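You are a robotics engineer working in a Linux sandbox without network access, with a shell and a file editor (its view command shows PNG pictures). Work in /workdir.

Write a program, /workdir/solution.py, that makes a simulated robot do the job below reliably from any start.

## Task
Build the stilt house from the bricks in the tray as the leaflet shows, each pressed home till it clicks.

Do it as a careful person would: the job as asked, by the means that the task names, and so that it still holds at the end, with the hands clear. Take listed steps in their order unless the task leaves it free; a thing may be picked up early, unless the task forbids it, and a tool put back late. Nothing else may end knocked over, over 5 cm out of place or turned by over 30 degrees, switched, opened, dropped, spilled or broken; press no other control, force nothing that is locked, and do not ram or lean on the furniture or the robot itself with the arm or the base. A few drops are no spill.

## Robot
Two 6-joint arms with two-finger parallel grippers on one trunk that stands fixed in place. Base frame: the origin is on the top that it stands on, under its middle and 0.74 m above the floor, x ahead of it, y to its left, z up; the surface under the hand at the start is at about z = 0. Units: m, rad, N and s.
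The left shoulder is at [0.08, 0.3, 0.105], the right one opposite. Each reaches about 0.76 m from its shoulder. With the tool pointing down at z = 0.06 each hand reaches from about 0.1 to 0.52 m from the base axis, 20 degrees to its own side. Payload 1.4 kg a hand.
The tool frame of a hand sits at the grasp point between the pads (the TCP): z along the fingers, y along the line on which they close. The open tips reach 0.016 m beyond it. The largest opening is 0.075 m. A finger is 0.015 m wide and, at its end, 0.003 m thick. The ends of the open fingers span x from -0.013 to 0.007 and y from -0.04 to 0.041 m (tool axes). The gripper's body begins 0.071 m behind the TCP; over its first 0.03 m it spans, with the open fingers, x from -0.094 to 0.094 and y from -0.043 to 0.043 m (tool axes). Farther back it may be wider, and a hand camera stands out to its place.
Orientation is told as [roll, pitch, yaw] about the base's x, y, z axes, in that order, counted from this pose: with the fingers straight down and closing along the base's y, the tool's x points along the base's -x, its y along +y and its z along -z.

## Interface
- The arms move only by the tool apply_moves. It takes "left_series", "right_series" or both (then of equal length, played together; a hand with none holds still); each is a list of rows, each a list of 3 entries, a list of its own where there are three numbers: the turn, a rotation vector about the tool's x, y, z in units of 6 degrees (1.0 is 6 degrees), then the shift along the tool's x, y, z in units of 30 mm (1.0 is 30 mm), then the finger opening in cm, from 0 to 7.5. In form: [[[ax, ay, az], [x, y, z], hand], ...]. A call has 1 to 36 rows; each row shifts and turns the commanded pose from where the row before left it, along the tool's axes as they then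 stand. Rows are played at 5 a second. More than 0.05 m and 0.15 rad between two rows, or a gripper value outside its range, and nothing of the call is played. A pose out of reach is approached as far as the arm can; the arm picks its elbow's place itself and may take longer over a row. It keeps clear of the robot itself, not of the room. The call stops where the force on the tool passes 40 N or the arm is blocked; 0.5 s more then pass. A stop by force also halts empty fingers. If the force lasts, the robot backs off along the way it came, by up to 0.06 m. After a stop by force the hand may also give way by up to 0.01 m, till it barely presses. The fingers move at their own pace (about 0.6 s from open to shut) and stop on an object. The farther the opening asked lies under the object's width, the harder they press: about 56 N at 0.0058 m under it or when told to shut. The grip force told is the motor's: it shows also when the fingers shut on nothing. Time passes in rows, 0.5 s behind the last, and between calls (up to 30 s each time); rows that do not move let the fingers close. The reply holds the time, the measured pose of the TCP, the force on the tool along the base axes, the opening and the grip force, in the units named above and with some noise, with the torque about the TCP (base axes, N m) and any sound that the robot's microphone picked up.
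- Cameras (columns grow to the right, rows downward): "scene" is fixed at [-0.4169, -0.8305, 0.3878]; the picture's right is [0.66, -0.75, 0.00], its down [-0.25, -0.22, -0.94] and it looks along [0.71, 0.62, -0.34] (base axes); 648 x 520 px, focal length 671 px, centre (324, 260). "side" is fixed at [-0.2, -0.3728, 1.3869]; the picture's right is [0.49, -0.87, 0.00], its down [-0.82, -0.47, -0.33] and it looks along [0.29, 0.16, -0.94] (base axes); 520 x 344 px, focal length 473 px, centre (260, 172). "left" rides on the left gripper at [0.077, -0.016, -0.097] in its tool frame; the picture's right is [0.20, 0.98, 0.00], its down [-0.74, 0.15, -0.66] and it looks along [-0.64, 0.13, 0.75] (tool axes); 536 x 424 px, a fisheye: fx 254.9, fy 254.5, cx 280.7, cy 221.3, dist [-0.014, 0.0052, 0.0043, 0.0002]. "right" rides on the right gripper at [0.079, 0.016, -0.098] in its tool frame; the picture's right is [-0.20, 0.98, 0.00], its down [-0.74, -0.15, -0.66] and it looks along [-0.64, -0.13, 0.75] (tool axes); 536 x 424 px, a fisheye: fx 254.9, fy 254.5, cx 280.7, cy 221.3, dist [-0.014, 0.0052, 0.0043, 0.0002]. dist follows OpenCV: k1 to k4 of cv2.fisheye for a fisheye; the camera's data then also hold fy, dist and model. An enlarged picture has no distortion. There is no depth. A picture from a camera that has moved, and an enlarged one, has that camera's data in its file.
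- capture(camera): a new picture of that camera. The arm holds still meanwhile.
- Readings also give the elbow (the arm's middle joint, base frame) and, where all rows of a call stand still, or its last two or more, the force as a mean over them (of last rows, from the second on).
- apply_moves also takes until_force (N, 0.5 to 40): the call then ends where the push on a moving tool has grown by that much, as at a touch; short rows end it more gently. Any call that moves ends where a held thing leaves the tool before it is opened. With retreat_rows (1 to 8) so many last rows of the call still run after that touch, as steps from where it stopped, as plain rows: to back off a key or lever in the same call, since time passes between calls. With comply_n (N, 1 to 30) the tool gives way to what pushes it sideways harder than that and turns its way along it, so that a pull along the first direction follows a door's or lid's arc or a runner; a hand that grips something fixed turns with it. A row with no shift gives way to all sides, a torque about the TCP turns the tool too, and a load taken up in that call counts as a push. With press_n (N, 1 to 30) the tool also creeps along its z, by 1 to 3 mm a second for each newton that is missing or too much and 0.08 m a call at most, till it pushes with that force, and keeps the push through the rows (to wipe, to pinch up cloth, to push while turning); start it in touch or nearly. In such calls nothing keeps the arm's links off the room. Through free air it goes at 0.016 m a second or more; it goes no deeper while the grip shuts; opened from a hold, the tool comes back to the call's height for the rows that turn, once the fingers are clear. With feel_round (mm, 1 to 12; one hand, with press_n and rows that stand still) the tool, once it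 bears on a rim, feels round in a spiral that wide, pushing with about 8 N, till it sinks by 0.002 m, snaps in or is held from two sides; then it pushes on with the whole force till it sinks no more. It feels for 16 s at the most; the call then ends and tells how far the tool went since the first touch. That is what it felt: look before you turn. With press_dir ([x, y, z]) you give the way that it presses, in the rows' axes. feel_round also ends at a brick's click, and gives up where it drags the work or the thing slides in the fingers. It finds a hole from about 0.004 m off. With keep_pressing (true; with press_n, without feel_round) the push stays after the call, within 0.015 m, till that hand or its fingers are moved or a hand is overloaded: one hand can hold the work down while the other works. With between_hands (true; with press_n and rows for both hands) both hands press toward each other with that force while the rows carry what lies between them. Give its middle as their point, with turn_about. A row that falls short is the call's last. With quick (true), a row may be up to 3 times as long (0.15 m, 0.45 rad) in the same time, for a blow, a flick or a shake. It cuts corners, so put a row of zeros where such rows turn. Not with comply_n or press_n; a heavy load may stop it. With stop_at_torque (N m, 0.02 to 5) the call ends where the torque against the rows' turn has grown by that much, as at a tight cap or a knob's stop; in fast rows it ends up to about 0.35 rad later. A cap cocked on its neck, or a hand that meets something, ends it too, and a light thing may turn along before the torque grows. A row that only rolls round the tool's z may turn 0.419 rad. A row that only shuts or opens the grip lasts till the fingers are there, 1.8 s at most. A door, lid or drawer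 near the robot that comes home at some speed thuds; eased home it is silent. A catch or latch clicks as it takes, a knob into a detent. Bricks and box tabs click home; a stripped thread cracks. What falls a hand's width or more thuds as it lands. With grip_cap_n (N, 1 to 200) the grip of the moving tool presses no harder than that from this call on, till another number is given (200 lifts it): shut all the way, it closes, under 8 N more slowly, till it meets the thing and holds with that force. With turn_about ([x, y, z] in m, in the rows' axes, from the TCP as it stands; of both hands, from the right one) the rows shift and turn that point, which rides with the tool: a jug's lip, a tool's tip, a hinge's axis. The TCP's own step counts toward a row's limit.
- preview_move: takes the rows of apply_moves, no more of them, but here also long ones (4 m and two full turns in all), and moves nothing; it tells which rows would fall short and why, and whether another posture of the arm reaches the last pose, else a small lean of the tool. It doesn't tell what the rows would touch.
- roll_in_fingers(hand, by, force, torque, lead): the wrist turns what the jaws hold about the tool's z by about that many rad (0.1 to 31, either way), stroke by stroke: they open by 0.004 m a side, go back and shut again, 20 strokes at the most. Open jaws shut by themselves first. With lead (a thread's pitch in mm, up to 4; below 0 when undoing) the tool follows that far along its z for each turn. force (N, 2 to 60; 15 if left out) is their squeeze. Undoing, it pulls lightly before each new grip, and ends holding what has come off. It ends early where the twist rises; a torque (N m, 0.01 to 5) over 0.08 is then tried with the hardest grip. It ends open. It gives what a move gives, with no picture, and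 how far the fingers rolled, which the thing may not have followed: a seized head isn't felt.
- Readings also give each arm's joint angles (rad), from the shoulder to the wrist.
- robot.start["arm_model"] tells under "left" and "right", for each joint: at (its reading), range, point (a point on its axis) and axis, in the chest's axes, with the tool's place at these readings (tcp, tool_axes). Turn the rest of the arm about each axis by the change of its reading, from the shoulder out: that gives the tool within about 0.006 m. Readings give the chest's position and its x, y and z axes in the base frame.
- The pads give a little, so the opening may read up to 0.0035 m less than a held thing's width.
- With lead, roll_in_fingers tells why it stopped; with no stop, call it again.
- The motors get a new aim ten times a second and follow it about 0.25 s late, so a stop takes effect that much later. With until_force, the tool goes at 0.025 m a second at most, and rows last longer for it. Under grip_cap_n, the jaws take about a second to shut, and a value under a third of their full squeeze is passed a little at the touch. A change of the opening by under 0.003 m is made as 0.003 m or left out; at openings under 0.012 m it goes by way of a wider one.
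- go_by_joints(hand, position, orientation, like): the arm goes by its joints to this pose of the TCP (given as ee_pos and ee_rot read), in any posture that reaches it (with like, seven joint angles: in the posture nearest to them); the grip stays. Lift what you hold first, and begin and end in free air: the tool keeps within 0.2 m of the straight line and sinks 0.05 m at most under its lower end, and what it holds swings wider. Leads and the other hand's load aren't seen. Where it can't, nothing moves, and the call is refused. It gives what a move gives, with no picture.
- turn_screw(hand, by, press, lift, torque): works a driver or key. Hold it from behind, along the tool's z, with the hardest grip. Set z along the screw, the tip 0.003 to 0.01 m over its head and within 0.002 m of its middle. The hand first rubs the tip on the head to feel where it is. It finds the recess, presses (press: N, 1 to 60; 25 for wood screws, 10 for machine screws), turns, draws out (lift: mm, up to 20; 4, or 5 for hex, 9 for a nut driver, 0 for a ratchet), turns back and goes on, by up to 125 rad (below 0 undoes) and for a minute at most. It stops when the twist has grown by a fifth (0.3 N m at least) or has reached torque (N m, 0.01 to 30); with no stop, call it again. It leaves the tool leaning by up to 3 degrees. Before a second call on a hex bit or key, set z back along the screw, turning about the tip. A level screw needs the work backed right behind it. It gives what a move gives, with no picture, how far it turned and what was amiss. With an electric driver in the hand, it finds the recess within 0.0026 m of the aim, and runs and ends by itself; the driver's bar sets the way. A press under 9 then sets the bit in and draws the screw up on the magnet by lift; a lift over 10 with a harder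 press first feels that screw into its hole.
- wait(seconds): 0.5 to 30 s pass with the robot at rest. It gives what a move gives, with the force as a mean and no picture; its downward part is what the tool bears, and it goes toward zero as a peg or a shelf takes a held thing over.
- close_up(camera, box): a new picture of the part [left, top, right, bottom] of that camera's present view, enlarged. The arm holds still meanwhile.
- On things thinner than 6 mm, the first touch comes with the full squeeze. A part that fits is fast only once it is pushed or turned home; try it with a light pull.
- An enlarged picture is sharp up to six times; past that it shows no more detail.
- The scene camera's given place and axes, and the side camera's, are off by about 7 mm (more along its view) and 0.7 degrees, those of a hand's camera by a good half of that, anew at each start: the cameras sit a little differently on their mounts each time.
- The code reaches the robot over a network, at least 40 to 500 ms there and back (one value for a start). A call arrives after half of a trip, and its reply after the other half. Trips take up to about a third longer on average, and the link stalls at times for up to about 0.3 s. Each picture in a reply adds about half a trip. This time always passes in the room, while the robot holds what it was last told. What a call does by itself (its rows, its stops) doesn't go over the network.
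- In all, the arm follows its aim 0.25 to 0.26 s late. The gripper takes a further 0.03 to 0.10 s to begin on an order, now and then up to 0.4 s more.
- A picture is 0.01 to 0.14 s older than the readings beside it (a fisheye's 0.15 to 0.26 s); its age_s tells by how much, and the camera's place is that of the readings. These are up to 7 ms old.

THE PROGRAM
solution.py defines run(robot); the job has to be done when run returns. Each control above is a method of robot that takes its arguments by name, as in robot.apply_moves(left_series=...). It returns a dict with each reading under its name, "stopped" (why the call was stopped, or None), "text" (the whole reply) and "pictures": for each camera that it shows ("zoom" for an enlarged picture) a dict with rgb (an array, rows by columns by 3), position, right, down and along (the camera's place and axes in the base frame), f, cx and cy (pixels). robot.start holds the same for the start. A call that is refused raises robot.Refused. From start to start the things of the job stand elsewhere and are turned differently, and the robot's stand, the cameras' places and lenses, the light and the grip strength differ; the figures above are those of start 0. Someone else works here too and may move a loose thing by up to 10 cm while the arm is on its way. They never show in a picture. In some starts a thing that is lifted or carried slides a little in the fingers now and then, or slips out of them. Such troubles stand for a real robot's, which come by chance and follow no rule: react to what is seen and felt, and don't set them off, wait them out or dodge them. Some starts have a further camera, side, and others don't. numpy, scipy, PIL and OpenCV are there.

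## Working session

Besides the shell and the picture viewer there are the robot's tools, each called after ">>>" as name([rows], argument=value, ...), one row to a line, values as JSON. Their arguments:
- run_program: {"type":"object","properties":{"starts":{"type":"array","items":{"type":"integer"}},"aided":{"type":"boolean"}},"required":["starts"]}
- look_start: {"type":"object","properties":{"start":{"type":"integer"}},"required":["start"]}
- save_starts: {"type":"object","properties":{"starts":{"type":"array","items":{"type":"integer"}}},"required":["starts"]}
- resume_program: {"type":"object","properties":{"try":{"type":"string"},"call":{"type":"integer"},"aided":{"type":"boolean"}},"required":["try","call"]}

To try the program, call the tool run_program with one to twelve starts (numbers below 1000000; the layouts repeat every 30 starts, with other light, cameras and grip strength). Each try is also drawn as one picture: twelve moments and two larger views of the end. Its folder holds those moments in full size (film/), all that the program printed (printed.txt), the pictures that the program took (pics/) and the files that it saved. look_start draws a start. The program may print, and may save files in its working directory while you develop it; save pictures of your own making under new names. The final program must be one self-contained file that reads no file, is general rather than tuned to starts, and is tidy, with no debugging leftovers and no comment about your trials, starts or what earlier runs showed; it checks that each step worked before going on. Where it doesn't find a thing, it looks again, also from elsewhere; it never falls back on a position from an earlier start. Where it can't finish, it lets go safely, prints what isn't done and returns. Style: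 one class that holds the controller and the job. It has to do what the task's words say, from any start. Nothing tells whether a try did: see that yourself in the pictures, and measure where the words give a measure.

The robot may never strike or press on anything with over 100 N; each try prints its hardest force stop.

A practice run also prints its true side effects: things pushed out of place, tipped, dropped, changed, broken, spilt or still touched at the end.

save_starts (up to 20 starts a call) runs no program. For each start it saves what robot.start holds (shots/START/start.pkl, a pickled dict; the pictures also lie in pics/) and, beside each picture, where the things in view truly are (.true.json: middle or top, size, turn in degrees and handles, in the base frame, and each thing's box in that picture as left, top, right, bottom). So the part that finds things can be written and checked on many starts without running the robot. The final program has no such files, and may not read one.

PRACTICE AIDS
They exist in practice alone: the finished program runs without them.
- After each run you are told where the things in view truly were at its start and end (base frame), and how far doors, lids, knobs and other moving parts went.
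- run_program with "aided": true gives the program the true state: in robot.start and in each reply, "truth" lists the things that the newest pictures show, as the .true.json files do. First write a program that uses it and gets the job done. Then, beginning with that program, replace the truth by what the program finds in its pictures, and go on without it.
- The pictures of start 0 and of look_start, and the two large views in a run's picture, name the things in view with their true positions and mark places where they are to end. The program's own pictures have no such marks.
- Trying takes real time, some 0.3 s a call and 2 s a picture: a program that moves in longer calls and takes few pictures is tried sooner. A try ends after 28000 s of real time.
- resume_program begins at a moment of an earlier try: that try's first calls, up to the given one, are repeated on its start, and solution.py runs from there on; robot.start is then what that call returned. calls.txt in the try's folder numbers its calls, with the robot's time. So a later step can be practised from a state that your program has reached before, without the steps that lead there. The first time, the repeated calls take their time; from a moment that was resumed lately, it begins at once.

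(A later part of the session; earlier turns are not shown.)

```bash
cd /workdir && wc -l geo.py arm.py body.py see.py plan.py job.py && cat job.py
```

```text
   606 geo.py
   113 arm.py
   220 body.py
   121 see.py
   324 plan.py
   664 job.py
  2048 total
from plan import *

# Poses for looking round: bearing from the arm's foot (toward the middle), distance, height and outward lean.
SURVEY = [(-55, 0.2, 0.15, 0), (0, 0.2, 0.15, 0), (55, 0.2, 0.15, 0), (42, 0.3, 0.18, 15), (0, 0.3, 0.18, 15), (-45, 0.3, 0.18, 15)]
FAR_SURVEY = [(bearing, 0.42, 0.2, 38) for bearing in (-60, -30, 0, 30)] + [(85, 0.18, 0.16, 0), (-95, 0.2, 0.16, 0)]
# Views of the base plate for learning an arm's errors: distance, roll, outward lean and sideward lean.
LESSONS = [(0.23, 0, 0, 0), (0.22, 70, 0, 0), (0.25, 20, 25, 15), (0.22, -70, 0, 0), (0.2, -15, -8, -12)]
# A turn of three joints that leaves the fingertips nearly where they are.
SWING = np.array([0.022, 0, 0, 0, 0.04, 0.045])
# Twists and shifts of the pressing hand that square a part on its studs.
WIGGLES = [sign * np.array([0, 0, *step, 0]) for step in ((0.025, 0, 0), (0, 0.0032, 0.0032), (0, -0.0032, 0.0032)) for sign in (1, -1)]
DROP = 0.018
MOST_AIM = np.repeat((0.03, 0.006), 3)
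ON_HOUSE = (0.004, 0.004, 0.03, 0.01, 0.01, 0.003)
TILTED = (0.04, 0.04, 0.03, 0.01, 0.01, 0.006)
ON_FLOOR = (0.002, 0.002, 0.1, 0.02, 0.02, 0.002)


class Builder(Planner):
    # ------------------------------------------------------------ getting about

    def polar(self, arm, degrees, distance, height, lean):
        turn = rz(arm.side * np.radians(degrees))
        return joints_for(arm, pose(turn @ ry(-np.radians(lean)) @ DOWN, foot(arm.side) + turn @ (distance, 0, height)))

    def routes(self, arm, goal):
        """Postures by which to go from here to a goal, the simplest first."""
        def raised(q, rise):
            return [self.above(arm, true_tool(arm.side, q, arm.errors), rise)] if rise else []

        ends, near = (arm.q, goal), self.polar(arm, 0, 0.19, 0.17, 5)
        for rise, draw_in in ((0, 0), (0.025, 0), (0.05, 0), (0.08, 0), (0, 1), (0.04, 1), (0.12, 0), (0.08, 1)):
            a, b = (raised(q, rise) + [np.r_[q[0], near[1:5], q[5]]] * draw_in for q in ends)
            yield a + b[::-1]
        for i in range(400):
            a, b = (raised(q, 0.03 * (i % 2)) for q in ends)
            via = self.random.uniform(np.minimum(*ends), np.maximum(*ends)) + self.random.normal(0, 0.15 + i / 1500, 6)
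            if joint_room(via) > 0.03:
                yield a + [via] + b

    def travel(self, arm, goal):
        """Go to a posture through free air, over or round what stands in the way."""
        solids = self.things() + [(CLUTTER, EYE)]
        need = min(0.009, self.room(arm, arm.q, solids), self.room(arm, goal, solids)) - 0.0015
        for route in self.routes(arm, goal):
            ways = list(map(sweep, [arm.q] + route, route + [goal]))
            if all(self.room(arm, q, solids) > need for way in [route] + ways for q in way):
                return self.follow(arm, ways, hold=1)
        raise RuntimeError("there is no free way")

    def column(self, arm, T, aside=(0, 0, 0)):
        """Postures from T up to where the hand can travel; they give way to one side as they rise."""
        solids, way = self.things() + [(CLUTTER, EYE)], []
        for rise in np.arange(0, 0.17, 0.005):
            way.append(self.above(arm, shift(*np.multiply(aside, min(2.5, rise / DROP))) @ T, rise))
            if rise > DROP and self.room(arm, way[-1], solids) > 0.009:
                break
        return np.array(way)

    def rise(self, arm, aside=(0, 0, 0)):
        self.follow(arm, [self.column(arm, self.tool(arm), aside)], pace=0.5, hold=1)

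    def park(self, arm):
        goal = self.polar(arm, *SURVEY[0])
        if np.abs(goal - arm.q).max() > 0.2:
            self.travel(arm, goal)

    def use(self, arm):
        """Get the other arm out of this one's way."""
        self.park(self.left if arm is self.right else self.right)

    def viewpoint(self, arm, point, distance, roll=0, lean=0, sideward=0):
        """A posture from which the camera sees a point clear of the fingers, as near to the asked one as can be."""
        solids = self.things() + [(CLUTTER, EYE)]
        for away in distance + np.arange(0, 0.25, 0.04):
            for more in sorted(range(-24, 46, 6), key=abs):
                R = rz(bearing(arm, point)) @ ry(-np.radians(lean + more)) @ rx(np.radians(sideward)) @ rz(np.radians(roll)) @ DOWN
                q = self.posture(arm, pose(R, point - R @ (away * np.array([-0.29, 0, 0.957]) + arm.mount[:3, 3])))
                if q is not None and self.room(arm, q, solids, 0.03) > 0.02:
                    return q
        raise RuntimeError("a place can't be seen")

    def way_down(self, arm, T):
        """How to come down to T with nothing brushed and every joint kept running: a sideward start and a swing."""
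        goal, solids, ways = self.above(arm, T, 0), self.things(), []
        upward = np.clip((self.above(arm, T, DROP) - goal) / 0.01, -1, 1)
        for turn in heading(self.base) + np.arange(8) * np.pi / 4:
            aside = 0.005 * rz(turn)[:, 0]
            beside = self.room(arm, self.above(arm, shift(*aside) @ T, 0.003), solids, 0.004)
            for sign in (1, -1):
                run = self.above(arm, shift(*aside) @ T, DROP) + sign * SWING - goal
                rooms = [self.room(arm, goal + part * run, solids, 0.004) for part in (1, 0.7, 0.4, 0.2)] + [beside]
                running = np.minimum(np.abs(run) / 0.025, 1) + 1.5 * np.minimum(0, np.sign(run) * upward)
                ways.append(NS(aside=aside, run=run, merit=running.sum() + 1000 * sum(rooms) + 3000 * min(0, *rooms)))
        return max(ways, key=lambda way: way.merit)

    def descend(self, arm, T, down, deeper=0):
        """Come down to T, and straight on, in one even move in which friction holds each joint back by a known amount."""
        goal, lifted = self.above(arm, T, 0), self.above(arm, self.tool(arm), 0.004)
        if self.tool(arm)[2, 3] > T[2, 3]:
            lifted = arm.q
        back = np.vstack([line(arm.side, arm.q, lifted), line(arm.side, lifted, goal + down.run)])
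        rest = np.linspace(goal, self.above(arm, T, -deeper), 3 + int(deeper / 0.008))[1:]
        self.follow(arm, [back], 0.6, 1, [goal + part * down.run for part in (0.95, 0.62, 0.3, 0.06)] + list(rest))

    def rehearse(self, arm, T, down):
        """Come down to a pose in free air till the arm's friction is known well enough to hit it."""
        for _ in range(3):
            self.descend(arm, T, down)
            off = gap(T, self.tool(arm))
            log('   rehearse', off * 1e3)
            if norm(off[3:]) < 0.009:
                self.learn_lag(arm)
            if norm(off[3:]) < 0.002 and norm(off[:3]) < 0.015:
                return

    def push(self, arm, T, point, force):
        """Hold the tool at T while it pushes down through a point in the room."""
        q = self.above(arm, T, 0)
        lead = force * leverage(arm.side, q, apply(inverse(T), point)) * GIVE
        arm.lean = arm.lag.mean(0) + np.clip(lead / 0.02, -1, 1) * np.ptp(arm.lag, axis=0) / 2
        with suppress(RuntimeError):
            self.play(arm, [*np.linspace(arm.command, q + lead + arm.lean, 4)[1:], q + lead + arm.lean])
        log('   push', force, self.reply.get('heard'), self.reply[arm.name + '_ft_force'], self.reply[arm.name + '_torque'], 'tilt', gap(T, self.tool(arm)) * 1e3)
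        return self.reply[arm.name + "_ft_force"][2]

    # ------------------------------------------------------------ getting ready

    def tour(self, arm, stops):
        """Go to each of these poses for looking round that can be reached."""
        self.use(arm)
        arm.opening = 0
        for stop in stops:
            with suppress(RuntimeError):
                self.travel(arm, self.polar(arm, *stop))
                yield

    def sight_base(self, arm):
        """Find the bare base plate from here: the view and the fit."""
        wide = self.snapshot(arm)
        for _, rough in green_patches(wide)[:2]:
            view = self.look(arm, rough[:3, 3], 0.115) or wide
            for outline, guess in green_patches(view)[:1]:
                guess = fit_outline(view, SHAPES["green"], outline, guess)
                fit = self.fit(view, self.built[:1], guess, [0.04] * 3 + [0.01] * 3, 0.005, depths=(-0.03, -0.015, 0, 0.015, 0.03))
                log('   sight %.2f' % fit.score, (fit.T[:3, 3] * 1e3).round(), gap(guess, fit.T) * 1e3)
                overlay('sight', fit)
                if fit.score > 0.38:
                    return view, fit
        raise RuntimeError("the base plate can't be seen")

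    def learn_arm(self, arm, point):
        """Learn an arm's errors from views of the base plate, which lies near a point."""
        base, arm.opening, arm.sightings = self.base, 0.075, []
        for lesson in LESSONS if arm is self.right else LESSONS[::2]:
            with suppress(RuntimeError):
                self.travel(arm, self.viewpoint(arm, point, *lesson))
                view, fit = self.sight_base(arm)
                if base is None or arm is self.right and norm((fit.T - base)[:2, 3]) > 0.025:
                    base, arm.sightings = pose(rz(heading(fit.T)), (*fit.T[:2, 3], TRAY)), []
                T = min(alike(SHAPES["green"], fit.T), key=lambda T: norm(gap(base, T)[:3]))
                arm.sightings.append((view.q, inverse(view.camera) @ T))
                base = self.calibrate(arm, base, 0.05 if arm is self.right else 1e-4)
                point = base[:3, 3]
        log('errors', arm.name, len(arm.sightings), (arm.errors * 1e3).round(1), point * 1e3)
        if arm is self.right:
            self.base = base

    def find_house(self, arm):
        """Look for the house from above, round where it was; a faint fit counts if it agrees with an earlier one."""
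        self.use(arm)
        earlier = [self.base]
        for distance, roll, turned in ((0.24, 0, 45), (0.3, 50, 45), (0.34, -50, 180)):
            with suppress(RuntimeError):
                self.travel(arm, self.viewpoint(arm, self.base[:3, 3], distance, roll))
                view, held = self.snapshot(arm), self.carried(arm)
                green = [on_level(view, outline, 0.01)[:, :2] for outline in blobs(greens(view, held + [(LEAFLET, self.tray)]), 100)]
                green = [points for points in green if norm(points.mean(0) - self.base[:2, 3]) < 0.18]
                middle = cv2.minAreaRect(np.vstack(green).astype(np.float32))[0] if green else self.base[:2, 3]
                view = self.look(arm, (*middle, 0.02), 0.14) or view
                turns = np.radians(np.arange(-turned, turned, 3))
                fit = self.fit(view, self.built, pose(rz(heading(self.base)), (*middle, TRAY)), ON_HOUSE, 0.03, turns, held)
                fit = self.best_row(view, self.built, fit, ON_HOUSE, held)
                log('   house %.2f' % fit.score, gap(self.base, fit.T) * 1e3)
                overlay('house', fit)
                if fit.score > (0.25 if any(norm(gap(T, fit.T)[2:] * (0.1, 1, 1, 0)) < 0.006 for T in earlier) else 0.35):
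                    self.base = levelled(fit.T)
                    return
                earlier.append(fit.T)
        raise RuntimeError("the house can't be found")

    def look_round(self, arms, stops):
        for arm in arms:
            for _ in self.tour(arm, stops):
                self.scan(arm)
        log('parts', [(p.kind, *(p.T[:2, 3] * 1e3).round().astype(int).tolist(), round(float(p.score), 2), round(float(p.T[2, 2]))) for p in self.parts])

    def get_ready(self):
        pictures = []
        for arm in self.arms:
            self.resync(arm)
        for arm in self.arms[::-1]:
            self.use(arm)
            for stop in SURVEY:
                self.travel(arm, self.polar(arm, *stop))
                if self.find_mount(arm) > 0.5:
                    break
            pictures += [(arm, self.snapshot(arm).picture) for _ in self.tour(arm, SURVEY)]
        seen = [guess[:3, 3] for picture in pictures for _, guess in green_patches(self.view_of(*picture))[:1]]
        for point in sorted(seen, key=lambda p: sum(min(norm(p - other), 0.05) for other in seen)):
            if len(self.right.sightings) < 3:
                self.learn_arm(self.right, point)
        if self.base is None:
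            raise RuntimeError("the base plate can't be found")
        self.tray = find_tray([self.view_of(*picture) for picture in pictures], self.base[:3, 3])
        for _ in range(3):
            point = self.base[:3, 3]
            self.use(self.left)
            self.learn_arm(self.left, point)
            self.find_house(self.right)
            if norm(self.base[:3, 3] - point) < 0.008:
                break
        self.tray = find_tray([self.view_of(*picture) for picture in pictures], self.base[:3, 3])
        log('tray', self.tray[:2, 3] * 1e3, np.degrees(heading(self.tray)))
        self.look_round(self.arms[::-1], SURVEY)
        self.choose_front()

    # ------------------------------------------------------------ taking and setting down

    def locate(self, arm, part, reach):
        """Find a loose part exactly from close by."""
        rest = pose(part.T[:3, :3], (0, 0, part.T[2, 3] - lowest(part.shape, part.T)))
        guess, others = part.T @ inverse(rest), self.house() + self.loose(part)
        view = self.look(arm, apply(part.T, part.shape.centre), norm(part.shape.half) + reach + 0.018)
        fit = view and self.fit_rest(view, part.shape, rest, guess, ON_FLOOR, reach, np.radians((-5, 0, 5)), others)
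        side = fit and self.best_side(view, part.shape, fit, others)
        turned = side is not fit
        if fit and reach > 0.012 and upright(rest):
            fit = self.best_row(view, [(part.shape, rest)], fit, ON_FLOOR, others)
        if turned and side.score > max(0.35, fit.score):
            part.T = side.T @ side.rest
            raise RuntimeError(f"the {part.kind} part lies the other way round")
        if not fit or fit.score < 0.25:
            self.forget(part)
            raise RuntimeError(f"the {part.kind} part isn't where it was")
        log('   locate %.2f' % fit.score, gap(guess, fit.T) * 1e3)
        overlay('locate', fit)
        part.T = levelled(fit.T @ rest) if upright(part.T) else fit.T @ rest

    def take(self, plan):
        arm, part, grip = plan.arm, plan.part, plan.grip
        self.use(arm)
        arm.opening = plan.opening
        self.travel(arm, self.column(arm, part.T @ grip.T)[-1])
        self.scan(arm, 0.3)
        if not any(other is part for other in self.parts):
            raise RuntimeError(f"the {part.kind} part has gone")
        self.locate(arm, part, 0.014)
        how = self.way_to_take(arm, part, grip)
        if not how:
            raise RuntimeError(f"the {part.kind} part can't be taken that way")
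        arm.opening = how.opening
        self.follow(arm, [line(arm.side, arm.q, self.above(arm, part.T @ grip.T, 0.025))], pace=0.6, hold=1)
        self.locate(arm, part, 0.01)
< truncated lines 273-379 >
...elf.tool(arm) @ held.T, held.shape.centre)) / 2
        radius = max(0.06, norm(held.shape.half) + 0.025)
        view = self.look(arm, centre, radius + 0.008)
        if anew:
            self.check_held(arm, view)
        house = self.fit_house(view, centre, radius, reach, [(held.shape, view.tool @ held.T)])
        overlay('measure', house)
        if house.score <= 0.27:
            raise RuntimeError("the house isn't where it was")
        off = gap(self.base @ place, view.tool @ held.T)
        log('   measure %.2f' % house.score, 'off', off * 1e3, 'level %.1f' % (self.level(held.shape, place, off) * 1e3), 'F%.0f' % self.reply[arm.name + '_ft_force'][2], 'house', house.moved)
        return off

    def studs_under(self, shape, place):
        """The feet of the studs that a part at its place sits on, in its frame."""
        studs = np.vstack([apply(inverse(place) @ T, np.c_[s.studs, np.full(len(s.studs), s.height)]) for s, T in self.built])
        return studs[(np.abs(studs) < (*shape.half, 0.001)).all(1)]

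    def level(self, shape, place, off):
        """How high a part that is off its place by so much is over the tops of its studs."""
        return apply(nudge(off), self.studs_under(shape, place))[:, 2].min() - STUD_HEIGHT

    def press(self, arm, T, middle, studs, look=None):
        """Push through a middle with growing force till a part on so many studs clicks.

        look tells how far the part is off its place, or None if it hasn't sunk over the studs. Once it is down, or the
        force is enough for them, the hand also twists and bears to each side, first against that offset.
        """
        point, off = middle[:3, 3], np.array([0, 0, 0, 0, 0, STUD_HEIGHT])
        for force in FORCES:
            if self.push(arm, T, point, force) > HARDEST or self.clicked():
                break
            if look and force > 2 * studs:
                off = look()
                if off is None:
                    break
            if force > 6 + 2 * studs or off[5] < 0.0007:
                for wiggle in sorted(WIGGLES, key=lambda wiggle: wiggle @ (off * (0, 0, 0.006, 1, 1, 0))):
                    if not self.clicked():
                        self.push(arm, middle @ nudge(wiggle) @ inverse(middle) @ T, point, force)
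                self.push(arm, T, point, force)
                if self.clicked():
                    break
        self.push(arm, T, point, 0)

    def press_held(self, arm, place, level):
        """Press the held part in from this level; tells whether it is home, and whether it has sunk at all."""
        base, held = self.base, arm.held
        studs, levels, low = self.studs_under(held.shape, place), [1.0], max(-0.0008, level - 0.001)

        def look():
            off = self.measure(arm, place)
            levels.append(self.level(held.shape, place, off))
            return off if levels[-1] < low else None

        self.press(arm, base @ place @ shift(z=0.001) @ inverse(held.T), base @ place @ shift(*studs.mean(0)), len(studs), look)
        self.base = base
        home = self.clicked() or levels[-1] < -0.003 and self.measure(arm, place, anew=True)[5] < 0.002
        return home, min(levels) < low

    def glance(self, arm, shape, place):
        """Find the house anew round a part's place; gives the view."""
        centre, radius = apply(self.base @ place, shape.centre), max(0.06, norm(shape.half) + 0.025)
        view = self.look(arm, centre, radius + 0.015)
        if not view:
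            raise RuntimeError("the house is out of view")
        house = self.fit_house(view, centre, radius, 0.007)
        log('   glance %.2f' % house.score, house.moved)
        return view

    def press_with_tips(self, arm, shape, place, skip=0):
        """Press a part of the house with the fingertips, through what is built on it; skip passes over the best ways."""
        studs = self.studs_under(shape, place)
        for way in list(islice(self.ways_to_press(arm, shape, place, apply(place, studs.mean(0))), skip + 1))[-1:]:
            log('   tips', way.point * 1e3, way.opening, way.cost)
            self.grip(arm, way.opening)
            self.travel(arm, self.column(arm, self.base @ way.T)[-1])
            self.glance(arm, shape, place)
            over = shift(z=0.004) @ self.base @ way.T
            self.descend(arm, over, self.way_down(arm, over), 0.004)
            self.listen()
            self.press(arm, self.base @ way.T, self.base @ shift(*way.point), len(studs))
            self.rise(arm)

    def loosened(self):
        """How many built parts the clicks and pops leave unaccounted for."""
        return len(self.built) - 1 - self.clicks

    def make_fast(self, skip=0):
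        """Press the built parts once more, the newest first, till a click has been heard for each."""
        for shape, place in self.built[:0:-1]:
            if self.loosened() > self.unheard:
                with suppress(RuntimeError, self.robot.Refused):
                    self.get_clear(self.right)
                    self.use(self.right)
                    self.press_with_tips(self.right, shape, place, skip)
        self.base, self.unheard = levelled(self.base), max(0, self.loosened())
        self.loosened() and log('FAST', self.loosened())

    def inspect(self, arm, shape, place):
        """How high a part that has been let go stands over its place; it is far if it isn't there."""
        view = self.glance(arm, shape, place)
        fit = self.fit(view, [(shape, EYE)], self.base @ place, (0.01, 0.01, 0.005, 0.001, 0.001, 0.003), 0.004, others=self.house()[:-1])
        log('   inspect %.2f' % fit.score, gap(self.base @ place, fit.T) * 1e3)
        overlay('inspect', fit)
        return gap(self.base @ place, fit.T)[5] if fit.score > 0.3 else 1.0

    def tool_for(self, way, height, aim=np.zeros(6)):
        """The tool's pose with the held part at a height over its place."""
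        return self.base @ way.place @ shift(z=height) @ nudge(aim) @ inverse(way.arm.held.T)

    def seat(self, way, down):
        """Set the held part lightly on its studs, anew till it sinks over them, and push it in; tells whether it is home.

        Each landing shows how the aim has to be mended. The first is made beside the place: resting
        on the studs, the part shows how far it is from the camera, which a picture tells least well.
        """
        arm, held, place = way.arm, way.arm.held, way.place
        soft, span = leverage(arm.side, arm.q, (0, 0, TIP)) ** 2 @ GIVE, norm(held.shape.studs).max()
        aim, off, odd = np.zeros(6), np.ones(6), 0
        for tries in range(12):
            beside = np.r_[0, 0, 0, down.aside @ (self.base @ place)[:3, :3]] * (tries == 0)
            self.descend(arm, self.tool_for(way, 0.005, aim + beside), down, 0.0006 + (4 + odd) * soft)
            landed = gap(self.base @ place, self.tool(arm) @ held.T) - beside
            before, off = off, self.measure(arm, place)
            level, miss = self.level(held.shape, place, off), norm(off[3:5]) + abs(off[2]) * span
            aim = np.clip(aim - max(0.4, 0.9 - 0.2 * tries) * landed * (0, 0, 1, 1, 1, 0), -MOST_AIM, MOST_AIM)
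            if self.clicked() or tries and (level < -0.00055 and miss < 0.0018 or level < 0.0012 and miss < 0.0006):
                home, sunk = self.press_held(arm, place, level)
                if home or sunk:
                    return home
            elif abs(level) > 0.0042 or odd > 2:
                break
            elif tries and level > 0.0006 or norm((off - before)[3:5]) < 0.00015:
                odd += 1
                if self.caught(way):
                    return True
            else:
                step = -(0.5 if tries else 1) * level / (self.tool(arm)[2, :3] @ held.ray)
                held.T, held.farther, odd = shift(*held.ray * step) @ held.T, held.farther + step, 0
        return False

    def caught(self, way):
        """Lift the held part a little. If the house comes along, the part is over its studs: lower it again and press it in."""
        arm, base, start = way.arm, self.base, self.tool(way.arm)
        self.follow(arm, [line(arm.side, arm.q, self.above(arm, start, 0.014))], pace=0.2, hold=1)
        with suppress(RuntimeError):
            self.measure(arm, way.place, 0.012)
            if norm(((self.base - base) @ way.place)[:3, 3]) < 0.006:
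                return False
        self.base = base
        self.check_grip(arm)
        log('   caught')
        self.follow(arm, [line(arm.side, arm.q, self.above(arm, start, 0))], pace=0.2, hold=1)
        slid = self.measure(arm, way.place, 0.008) - gap(base @ way.place, start @ arm.held.T)
        if norm(slid[3:5]) > 0.0005 or slid[5] > 0.0007:
            return False
        studs = self.studs_under(way.shape, way.place)
        self.press(arm, shift(z=-0.002) @ start, base @ way.place @ shift(*studs.mean(0)), len(studs))
        return True

    def insert(self, way):
        arm, held = way.arm, way.arm.held
        down = self.way_down(arm, self.tool_for(way, 0.005))
        self.travel(arm, self.column(arm, self.tool_for(way, 0.005), down.aside)[-1])
        self.listen()
        for _ in range(4):
            self.measure(arm, way.place, 0.012, anew=True)
            hands = [self.hand_at(arm, self.tool_for(way, 0), width) for width in (held.width, way.opening)]
            if clearance(np.vstack(hands), self.house()) < -0.0008:
                raise RuntimeError(f"the {held.kind} part sits badly in the fingers")
            self.rehearse(arm, self.tool_for(way, 0.009), down)
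            self.measure(arm, way.place)
            with suppress(RuntimeError):
                if self.seat(way, down):
                    return
            if self.clicked() or self.caught(way):
                return
            self.rise(arm, down.aside)
        raise RuntimeError(f"the {held.kind} part doesn't go in")

    def set_in(self, way):
        """Build the held part in; if it stands high or no click is heard, press it with the fingertips."""
        arm, kind, clicks = way.arm, way.arm.held.kind, self.clicks
        self.insert(way)
        self.built.append((way.shape, way.place))
        self.let_go(arm, way.opening)
        height = self.inspect(arm, way.shape, way.place)
        for skip in range(3):
            if height < 0.005 and (height > 0.0015 or self.clicks <= clicks and not skip):
                self.press_with_tips(arm, way.shape, way.place, skip)
                height = self.inspect(arm, way.shape, way.place)
        self.base = levelled(self.base)
        log('SET', kind, self.clicks - clicks, '%.1f' % (height * 1e3))
        if self.clicks <= clicks and height > 0.0015:
            self.built.pop()
            raise RuntimeError(f"the {kind} part hasn't stayed in its place")

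    def put_away(self, arm):
        """Set the held part, if there is one, down at a free spot."""
        held = arm.held
        if not held:
            return
        held.part.T = self.tool(arm) @ held.T
        grip = NS(T=inverse(held.T), width=held.width, on_studs=False)
        rest = centred(held.shape, settled(held.shape, held.part.T))
        plan = cheapest(self.moves(held.part, [NS(arm=arm, grip=grip, rest=rest, opening=0, cost=0)]))
        if not plan:
            raise RuntimeError("there is no room to set a part down")
        self.set_down(plan)

    def get_clear(self, arm):
        """Get the hand up from where a step has failed."""
        if not self.holds(arm):
            arm.held = None
        if self.room(arm, arm.q, self.things() + [(CLUTTER, EYE)]) < 0.006:
            self.rise(arm)

    def recover(self, arm):
        """After a failed step: get the hand clear and empty, and see how things stand where it was."""
        point = self.tool(arm)[:3, 3] * (1, 1, 0)
        self.get_clear(arm)
        self.resync(arm)
        self.find_house(self.right)
        if not self.built[1:]:
            self.choose_front()
        self.use(arm)
        self.put_away(arm)
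        arm.opening = 0
        for roll in (0, 60):
            self.travel(arm, self.viewpoint(arm, point, 0.2, roll))
            self.scan(arm)

    def add(self, kind, place):
        """Try, again and again, to get one part into its place; tells whether it is there."""
        searches, arm, failed = [SURVEY, FAR_SURVEY, SURVEY + FAR_SURVEY], self.right, False
        self.tried, self.doubt, count = [], 0, len(self.built)
        for _ in range(16):
            try:
                if failed or arm.held:
                    failed = False
                    self.recover(arm)
                if len(self.built) > count:
                    break
                plan = self.plan_step(kind, place) or len(searches) < 3 and self.plan_clearing(kind, place)
                log('PLAN', kind, plan and (plan.part.kind, plan.arm.name, 'direct' if plan.way else plan.spot[:2, 3] * 1e3, plan.part.T[:2, 3] * 1e3, round(plan.cost, 1), 'lean %.0f' % np.degrees(np.arccos(-plan.grip.T[2, 2]))))
                if plan:
                    arm = plan.arm
                    self.tried.append((plan, plan.part.T))
                    self.take(plan)
                    if plan.way:
                        self.set_in(plan.way)
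                    else:
                        self.set_down(plan)
                elif searches:
                    self.tried = []
                    if searches[0] is not FAR_SURVEY:
                        self.parts = []
                    self.look_round(self.arms[::-1], searches.pop(0))
                else:
                    break
            except (RuntimeError, self.robot.Refused) as trouble:
                log('TROUBLE', trouble, self.reply['stopped'], self.reply.get('heard'))
                failed, self.doubt = True, self.doubt + 0.5
        return len(self.built) > count

    def finish(self):
        """Leave both hands empty and clear of the work."""
        for arm in self.arms:
            for step in [self.get_clear, self.put_away] * 2 + [self.get_clear, self.park]:
                with suppress(RuntimeError, self.robot.Refused):
                    step(arm)

    def build(self):
        try:
            self.get_ready()
        except (RuntimeError, self.robot.Refused) as trouble:
            print("The house isn't begun:", trouble)
            return self.finish()
        self.go_on()

    def go_on(self):
        for kind, place in HOUSE[len(self.built) - 1:]:
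            log('STEP', len(self.built), self)
            if not self.add(kind, place):
                break
            self.make_fast()
        self.unheard = 0
        self.make_fast(1)
        self.finish()
        left_over = [kind for kind, _ in HOUSE[len(self.built) - 1:]]
        print("Not built in: " + ", ".join(left_over) if left_over else "All parts are in their places.")
        if self.unheard:
            print(f"Clicks not heard: {self.unheard}, though the built parts were pressed once more.")
```

```bash
cd /workdir && cat plan.py
```

```text
from see import *

TABLE = box((-1, 2), (-2, 2), (-0.1, 0))
# Loose parts may stand anywhere below this; hands travel above it.
CLUTTER = box((-1, 2), (-2, 2), (-0.1, 0.046))
FORCES, HARDEST = (6, 12, 18, 24, 29, 33), 33.5
# The opening at which the fingertips stand on neighbouring studs.
NARROW = 0.013


def hand_pose(point, low, turn, lean):
    """The tool's pose with its pads over a point and its tips at a height, leaning toward its camera."""
    R = rz(turn) @ ry(-lean) @ DOWN
    tip = np.r_[point[:2] + 0.005 * R[:2, 2], low + 0.0065 * abs(np.sin(lean))]
    return pose(R, tip - TIP * R[:, 2])


def stud_grip(shape, along, turn, lean, cost):
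    """A grip across a plate's rows of studs, which needs no room beside the plate."""
    T = hand_pose(np.array([along, 0]), PLATE + 0.0016, turn, np.radians(lean))
    return NS(T=T, width=2 * (shape.studs[-1, 1] + STUD_RADIUS), cost=cost + abs(lean) / 30, on_studs=True)


def building_grips(kind):
    """The ways to hold a part while it is pressed home: the tool's pose in its frame, the width and a cost."""
    shape, grips = SHAPES[kind], []

    def add(across, x, low, cost, leans=(0, 14)):
        for turn in (0, np.pi):
            for lean in leans:
                T = hand_pose(np.array([x, 0]), low, turn + np.pi / 2 * (across == "x"), np.radians(lean))
                grips.append(NS(T=T, width=2 * shape.half[int(across == "y")], cost=cost + abs(lean) / 30, on_studs=False))

    if kind in ("brown", "blue"):
        for across in "xy":
            add(across, 0, 0.0095, 0, (0, 14, 27))
    elif kind == "grey":
        add("y", -0.004, 0.0085, 0)
        add("y", 0.001, 0.0085, 0, (27,))
    elif kind == "red":
        add("y", 0.003, 0.003, 0)
    elif shape.window:
        add("y", 0, shape.height - 0.01, 0)
        add("x", 0, shape.height - 0.012, 0.8)
    else:
        add("y", 0, 0.0015, 0)
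        grips += [stud_grip(shape, 0, turn, 0, 1.5) for turn in (0, np.pi)]
    return grips


def carrying_grips(shape, lying, leans):
    """The ways to take up a part as it lies, in the same form; the last of them stay above the tray's rim."""
    centre, corners, grips = apply(lying, shape.centre), apply(lying, shape.corners), []
    floor, top = corners[:, 2].min(), corners[:, 2].max() - STUD_HEIGHT * upright(lying)
    for axis in (0, 1):
        if abs(lying[2, axis]) > 0.2 or shape.half[axis] > 0.033:
            continue
        turn = np.arctan2(lying[1, axis], lying[0, axis]) - np.pi / 2
        way, half = rz(turn)[:, 0], shape.half[axis]
        room = max(0, np.ptp(corners @ way) / 2 - 0.01)
        alongs = {a for a in (0, 0.005, -0.005, 0.018, -0.018, room, -room) if abs(a) <= room}
        low = max(0.0015, (top - floor - 0.011) * (0.3 * axis if shape.slope else 1))
        for tips, along, lean, flip in product({low, max(low, 0.0085), max(low, 0.012)}, alongs, leans, (0, np.pi)):
            T = inverse(lying) @ hand_pose(centre + along * way, floor + tips, turn + flip, np.radians(lean))
            pads = apply(T, [(0, side * (half - 0.001), TIP - 0.005) for side in (1, -1)])
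            if tips == low or (pads @ shape.planes[:, :3].T + shape.planes[:, 3]).max() < 0:
                cost = 25 * abs(along) + abs(lean) / 40 + 0.3 * (half > 0.03) + 0.5 * (shape.slope and axis == 0) + 300 * (tips - low)
                grips.append(NS(T=T, width=2 * half, cost=cost, on_studs=False))
    if upright(lying) and shape.height == PLATE:
        for along in (0, PITCH, -PITCH):
            grips += [stud_grip(shape, along, turn, lean, 2 + 25 * abs(along)) for turn in (0, np.pi) for lean in (0, 14, -14)]
    return sorted(grips, key=lambda grip: grip.cost)


def dragging_grips(shape, lying, outward):
    """The ways to stand the lowest edge of the nearly shut fingertips on top of a part, in the same form."""
    up = shape.planes[:, :3] @ lying[2, :3]
    rise = (-(shape.planes @ np.r_[shape.centre, 1])[up > 0.1] / up[up > 0.1]).min()
    top = apply(lying, shape.centre) + (0, 0, rise + 0.5 * STUD_HEIGHT * upright(lying))
    for lean, roll, turn in product((0, 25, 42, 52, 58, 64), (0, 90, -90), (0, -15, 15)):
        R = rz(outward + np.radians(turn)) @ ry(-np.radians(lean)) @ rz(np.radians(roll)) @ DOWN
        tips = np.array([(x, y, TIP) for x in (-0.006, 0.0067) for y in (-0.008, 0.008)]) @ R.T
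        T = pose(R, top - tips[tips[:, 2] < tips[:, 2].min() + 0.002].mean(0))
        yield NS(T=inverse(lying) @ T, width=NARROW, cost=lean / 40 + abs(turn) / 60, on_studs=False)


def better_rests(shape, lying, grip):
    """The poses over the origin in which a lying part in this grip can be let go, to end upright or nearer to it."""
    axis, poses = grip.T[:3, 1], []
    for rest in (T for rest in shape.rests for T in alike(shape, rest)):
        if rest[2, 2] > lying[2, 2] + 0.5 and abs(rest[2, :3] @ axis) < 0.1:
            for short in (0, 0.2, -0.2):
                T = centred(shape, rest @ pose(rotation(short * axis)))
                if -(T @ grip.T)[2, 2] > 0.55 and apply(T @ grip.T, [(-0.094, 0, -0.046), (0.1, 0, -0.085)])[:, 2].min() > 0.004:
                    poses.append(T)
                    break
    return poses


def footholds(built):
    """The points of a house where the fingertips can stand on two or four treads, each with the span that they bridge."""
    return [((a + b) / 2, b - a) for shape, place in built for a, b in combinations(apply(place, shape.treads), 2)
            if norm(b - a) < 1.5 * PITCH and abs(b[2] - a[2]) < 1e-4 and np.prod((b - a)[:2]) > -1e-6]


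def cheapest(plans):
    return min(filter(None, plans), key=lambda plan: plan.cost, default=None)


def bearing(arm, point):
    """The direction of a point from an arm's foot."""
    return np.arctan2(*(point - foot(arm.side))[1::-1])


class Planner(Seer):
    # ------------------------------------------------------------ planning

    def fixtures(self):
        return ROBOT + [(shape, self.tray) for shape in RIMS + [LEAFLET] if self.tray is not None]

    def things(self, but=None):
        """All that a hand has to keep clear of, except the table and the tray's floor."""
        return self.fixtures() + self.house() + self.loose(but)

    def posture(self, arm, T, room=0.05):
        """The posture for a tool pose if the arm has room to spare there."""
        if joint_room(backward(arm.side, T)) > room - 0.2:
            q = joints_for(arm, T)
            if joint_room(q) > room:
                return q

    def above(self, arm, T, rise):
        """The posture with the tool raised over T; it leans outward where the wrist can't keep it as it is."""
        T, tilt = shift(z=rise) @ T, rotation(-0.015 * rz(bearing(arm, T[:3, 3]))[:, 1])
        for _ in range(50):
            q = self.posture(arm, T, 0.03)
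            if q is not None:
                return q
            T = pose(tilt @ T[:3, :3], T[:3, 3])
        raise RuntimeError("a place is out of reach")

    def hand_at(self, arm, T, opening):
        """Balls that stand for the hand."""
        return moved_balls(T, arm.points[:, :4] + np.outer(arm.points[:, 4], (0, opening / 2, 0, 0)))

    def room(self, arm, q, solids, enough=0.015):
        """How far the hand and what it holds are from solids, and from the robot, at a posture."""
        tool, held = true_tool(arm.side, q, arm.errors), arm.held
        balls = self.hand_at(arm, tool, held.width if held else max(arm.width, arm.opening))
        if held:
            balls = np.vstack([balls, moved_balls(tool @ held.T, outline_points(held.shape))])
        return min(clearance(balls, solids, enough), own_room(arm.side, q) + enough)

    def reach(self, arm, T, width, solids, gaps, floor=0):
        """How the empty hand can be at T round a thing of this width: the opening and a cost, or None."""
        q = self.posture(arm, T)
        if q is None or own_room(arm.side, q) < 0.003 or self.posture(arm, shift(z=0.008) @ T, 0.03) is None:
            return None
        if clearance(self.hand_at(arm, T, width), solids + [(TABLE, shift(z=floor))], 0.004) < 0.0007:
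            return None
        gaps = np.minimum(gaps, (0.075 - width) / 2)
        rooms = [min(g, clearance(self.hand_at(arm, T, width + 2 * g), solids, 0.006)) for g in gaps]
        best = int(np.argmax(rooms))
        if rooms[best] < 0.0009:
            return None
        cost = 0.003 / rooms[best] + 0.08 / joint_room(q) + 0.2 * abs(q[5]) + 100 * max(0, 0.015 - own_room(arm.side, q))
        return NS(q=q, opening=width + 2 * gaps[best], cost=cost + self.doubt * self.random.random())

    def ways_in(self, arm, kind, place, built, base, others):
        """The good grips with which an arm can set a part into its place, each with the part's pose there."""
        ways, house = [], placed(built, base)
        for grip in building_grips(kind):
            for T in alike(SHAPES[kind], place):
                tool = base @ T @ grip.T
                how = self.reach(arm, tool, grip.width, self.fixtures() + house + others,
                                 (0.0017,) if grip.on_studs else (0.005, 0.0035, 0.002))
                if how:
                    eye = inverse(tool @ arm.mount)
                    points = apply(eye @ base @ T, SHAPES[kind].corners)
                    blind = np.any([hidden(shape, eye @ P, points) for shape, P in house], 0).mean()
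                    pushing = how.q + HARDEST * leverage(arm.side, how.q, (0, 0, TIP)) * GIVE
                    tight = 150 * max(0, 0.015 - own_room(arm.side, pushing)) + 40 * max(0, 0.03 - joint_room(pushing))
                    cost = grip.cost + how.cost + 4 * blind + 10 * (blind > 0.5) + tight
                    ways.append(NS(arm=arm, shape=SHAPES[kind], grip=grip, place=T, opening=how.opening, cost=cost))
        ways.sort(key=lambda way: way.cost)
        return [way for way in ways if way.cost < ways[0].cost + 1.5]

    def ways_to_press(self, arm, shape, place, middle):
        """Ways to stand the fingertips on the house over a built part, from a point of it outward."""
        spots = [(point, span) for point, span in footholds(self.built)
                 for x, y, z in [apply(inverse(place), point)] if z > 0.005 and (np.abs((x, y)) < shape.half).all()]
        for point, span in sorted(spots, key=lambda spot: norm((spot[0] - middle)[:2]) - 0.01 * spot[0][2]):
            ways = []
            for turn, lean in product(np.arange(4) * np.pi / 2, (0, 0.2)):
                T, opening = hand_pose(point, point[2], turn, lean), NARROW * (abs(span @ rz(turn)[:, 1]) > PITCH / 2)
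                how = self.reach(arm, self.base @ shift(z=0.002) @ T, opening, self.things(), (0.001,))
                if how:
                    ways.append(NS(T=T, point=point, opening=opening, cost=how.cost + 10 * lean))
            if ways:
                yield cheapest(ways)

    def choose_front(self):
        """Turn the plan on the square base so that every step is within easy reach."""
        def cost(base):
            built, total = self.built[:1], 0
            for kind, place in HOUSE:
                ways = self.ways_in(self.right, kind, place, built, base, [])
                total, built = total + (ways[0].cost if ways else 30), built + [(SHAPES[kind], place)]
            return total

        self.base = min(alike(SHAPES["green"], self.base), key=cost)

    def way_to_take(self, arm, part, grip, T=None):
        T, gaps = part.T if T is None else T, (0.004, 0.003) if grip.on_studs else (0.007, 0.005, 0.0035, 0.0025)
        floor = self.floor(T[:3, 3])
        return self.reach(arm, shift(z=floor - lowest(part.shape, T)) @ T @ grip.T, grip.width, self.things(part), gaps, floor)

    def worth_trying(self, arm, part, grip):
        """Whether an arm hasn't yet tried twice to take a part where it lies, with a grip of this kind."""
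        return sum(plan.arm is arm and plan.grip.width == grip.width and norm(T[:3, 3] - part.T[:3, 3]) < 0.02
                   and abs((T @ plan.grip.T)[:3, 1] @ (part.T @ grip.T)[:3, 1]) > 0.8 for plan, T in self.tried) < 2

    def plan_direct(self, parts, ways):
        """The best part to take and set in at once: the part, the way in and the opening for taking it."""
        plans = []
        for part in parts:
            for way in ways if upright(part.T) else ():
                how = self.worth_trying(way.arm, part, way.grip) and self.way_to_take(way.arm, part, way.grip)
                if how:
                    plans.append(NS(part=part, arm=way.arm, grip=way.grip, way=way, opening=how.opening, cost=way.cost + how.cost))
        return cheapest(plans)

    def free_spots(self, part, shunned):
        """Points in and before the tray where a part has room, the roomiest and nearest first."""
        solids, spots = self.things(part), []
        for point in apply(self.tray, [(x, y, 0) for x in np.arange(-0.25, 0.12, 0.02) for y in np.arange(-0.35, 0.36, 0.02)]):
            point[2] = self.floor(point)
            room = clearance(np.array([np.r_[point[:2], point[2] + 0.002, 0]]), solids, 0.09)
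            room = min(room, clearance(np.array([np.r_[point[:2], TRAY + 0.002, 0.025]]), self.house() + shunned, 0.09))
            if room > part.shape.half.min() + 0.008 and point[0] > 0.11:
                spots.append((norm(point - part.T[:3, 3]) * 2 - 20 * min(room - norm(part.shape.half), 0.02) + 0.3 * (point[2] == 0), point))
        return [point for _, point in sorted(spots, key=lambda spot: spot[0])]

    def ways_to_carry(self, part, righting=False, lying=None):
        """The best few ways for each arm to take a part up, each with a pose in which it can be let go."""
        shape, lying, takes = part.shape, part.T if lying is None else lying, []
        grips = carrying_grips(shape, lying, (38, 44, 50, -32, -38, -44) if righting else (0, 15, -15, 30, -25, 44))
        for arm in self.arms:
            found = (NS(arm=arm, grip=grip, rest=rest, opening=how.opening, cost=grip.cost + how.cost + 0.5 * (arm is self.left) - 3 * rest[2, 2])
                     for grip in grips if self.worth_trying(arm, part, grip)
                     for rest in (better_rests(shape, lying, grip) if righting else [centred(shape, lying)])
                     for how in [self.way_to_take(arm, part, grip, lying)] if how)
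            takes += islice(found, 8)
        return sorted(takes, key=lambda take: take.cost)

    def moves(self, part, takes, ways=(), shunned=()):
        """Plans for setting a part down elsewhere, if need be so that one of these ways in can take it from there."""
        outline, solids, plans = outline_points(part.shape), self.things(part), []
        for point in self.free_spots(part, list(shunned)) if takes else ():
            for turn in np.arange(0, 2 * np.pi, np.pi / 6):
                spot = pose(rz(turn), point)
                handy = [take for take in takes if joint_room(backward(take.arm.side, spot @ take.rest @ take.grip.T)) > 0.05]
                if not handy or ways and not any(joint_room(backward(way.arm.side, spot @ handy[0].rest @ way.grip.T)) > 0.1 for way in ways):
                    continue
                if clearance(moved_balls(spot @ handy[0].rest, outline), solids) < 0.009:
                    continue
                after = [way.cost + how.cost for way in ways[:4] for how in [self.way_to_take(way.arm, part, way.grip, spot @ handy[0].rest)] if how]
                for take in handy if after or not ways else ():
                    there = self.way_to_take(take.arm, part, take.grip, spot @ take.rest)
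                    if there:
                        plans.append(NS(part=part, arm=take.arm, grip=take.grip, way=None, opening=take.opening, spot=spot @ take.rest,
                                        release=there.opening, cost=take.cost + there.cost + min(after, default=0)))
                        break
            if len(plans) > 15:
                break
        return plans

    def plan_righting(self, part):
        """How to turn a lying part toward upright, or else to lay it anew so that this can be done."""
        return (cheapest(self.moves(part, self.ways_to_carry(part, True)))
                or cheapest(move for move in self.moves(part, self.ways_to_carry(part)) if self.ways_to_carry(part, True, move.spot)))

    def ways_for(self, kind, place):
        return (self.ways_in(self.right, kind, place, self.built, self.base, self.loose())
                or self.ways_in(self.left, kind, place, self.built, self.base, self.loose()))

    def plan_step(self, kind, place):
        """What to do next for a step: set a part in, or else set it down where and as it can be taken better."""
        ways, parts = self.ways_for(kind, place), [part for part in self.parts if part.kind == kind]
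        return ways and (self.plan_direct(parts, ways)
                         or cheapest(move for part in parts if upright(part.T) for move in self.moves(part, self.ways_to_carry(part), ways))
                         or cheapest(self.plan_righting(part) for part in parts if not upright(part.T)))

    def drags(self, part):
        """Plans for drawing a part by its top to where it can be taken up, the shortest first."""
        outline, solids = outline_points(part.shape), self.things(part)
        start = shift(z=self.floor(part.T[:3, 3]) - lowest(part.shape, part.T)) @ part.T
        least = min(0.003, clearance(moved_balls(start, outline), solids)) - 0.0005
        hands = [(grip.cost + how.cost, arm, grip) for arm in self.arms for grip in dragging_grips(part.shape, part.T, bearing(arm, part.T[:3, 3]))
                 for how in [self.worth_trying(arm, part, grip) and self.way_to_take(arm, part, grip)] if how]
        hands.sort(key=lambda hand: hand[0])
        for length, turn in product((0.03, 0.06, 0.1, 0.14, 0.18), heading(self.tray) + np.arange(24) * np.pi / 12) if hands else ():
            way = [shift(*along * rz(turn)[:, 0]) @ start for along in np.arange(0.01, length + 0.005, 0.01)]
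            if all(clearance(moved_balls(T, outline), solids) > least for T in way) and self.ways_to_carry(part, lying=way[-2]):
                for cost, arm, grip in hands:
                    if all(self.way_to_take(arm, part, grip, T) for T in way):
                        yield NS(part=part, arm=arm, grip=grip, opening=NARROW, step=way[-1] @ inverse(start), cost=cost + 10 * length)
                        break

    def plan_dragging(self, kind):
        parts = [part for part in self.parts if part.kind == kind]
        return cheapest(plan for part in parts for plan in islice(self.drags(part), 2))

    def plan_clearing(self, kind, place):
        """How to move a part that stands in the way of a step."""
        points = [part.T[:3, 3] for part in self.parts if part.kind == kind]
        if points and not self.ways_for(kind, place):
            points = [(self.base @ place)[:3, 3]]
        pairs = [(norm((part.T[:3, 3] - point)[:2]) - norm(part.shape.half), part, point) for part in self.parts for point in points]
        for away, part, point in sorted(pairs, key=lambda pair: pair[0]):
            if away < 0.09 and norm(part.T[:3, 3] - point) > 0:
                plan = cheapest(self.moves(part, self.ways_to_carry(part), shunned=[(drum(*point[:2], 0.08, (0, 0.1)), EYE)]))
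                if plan:
                    return plan
```

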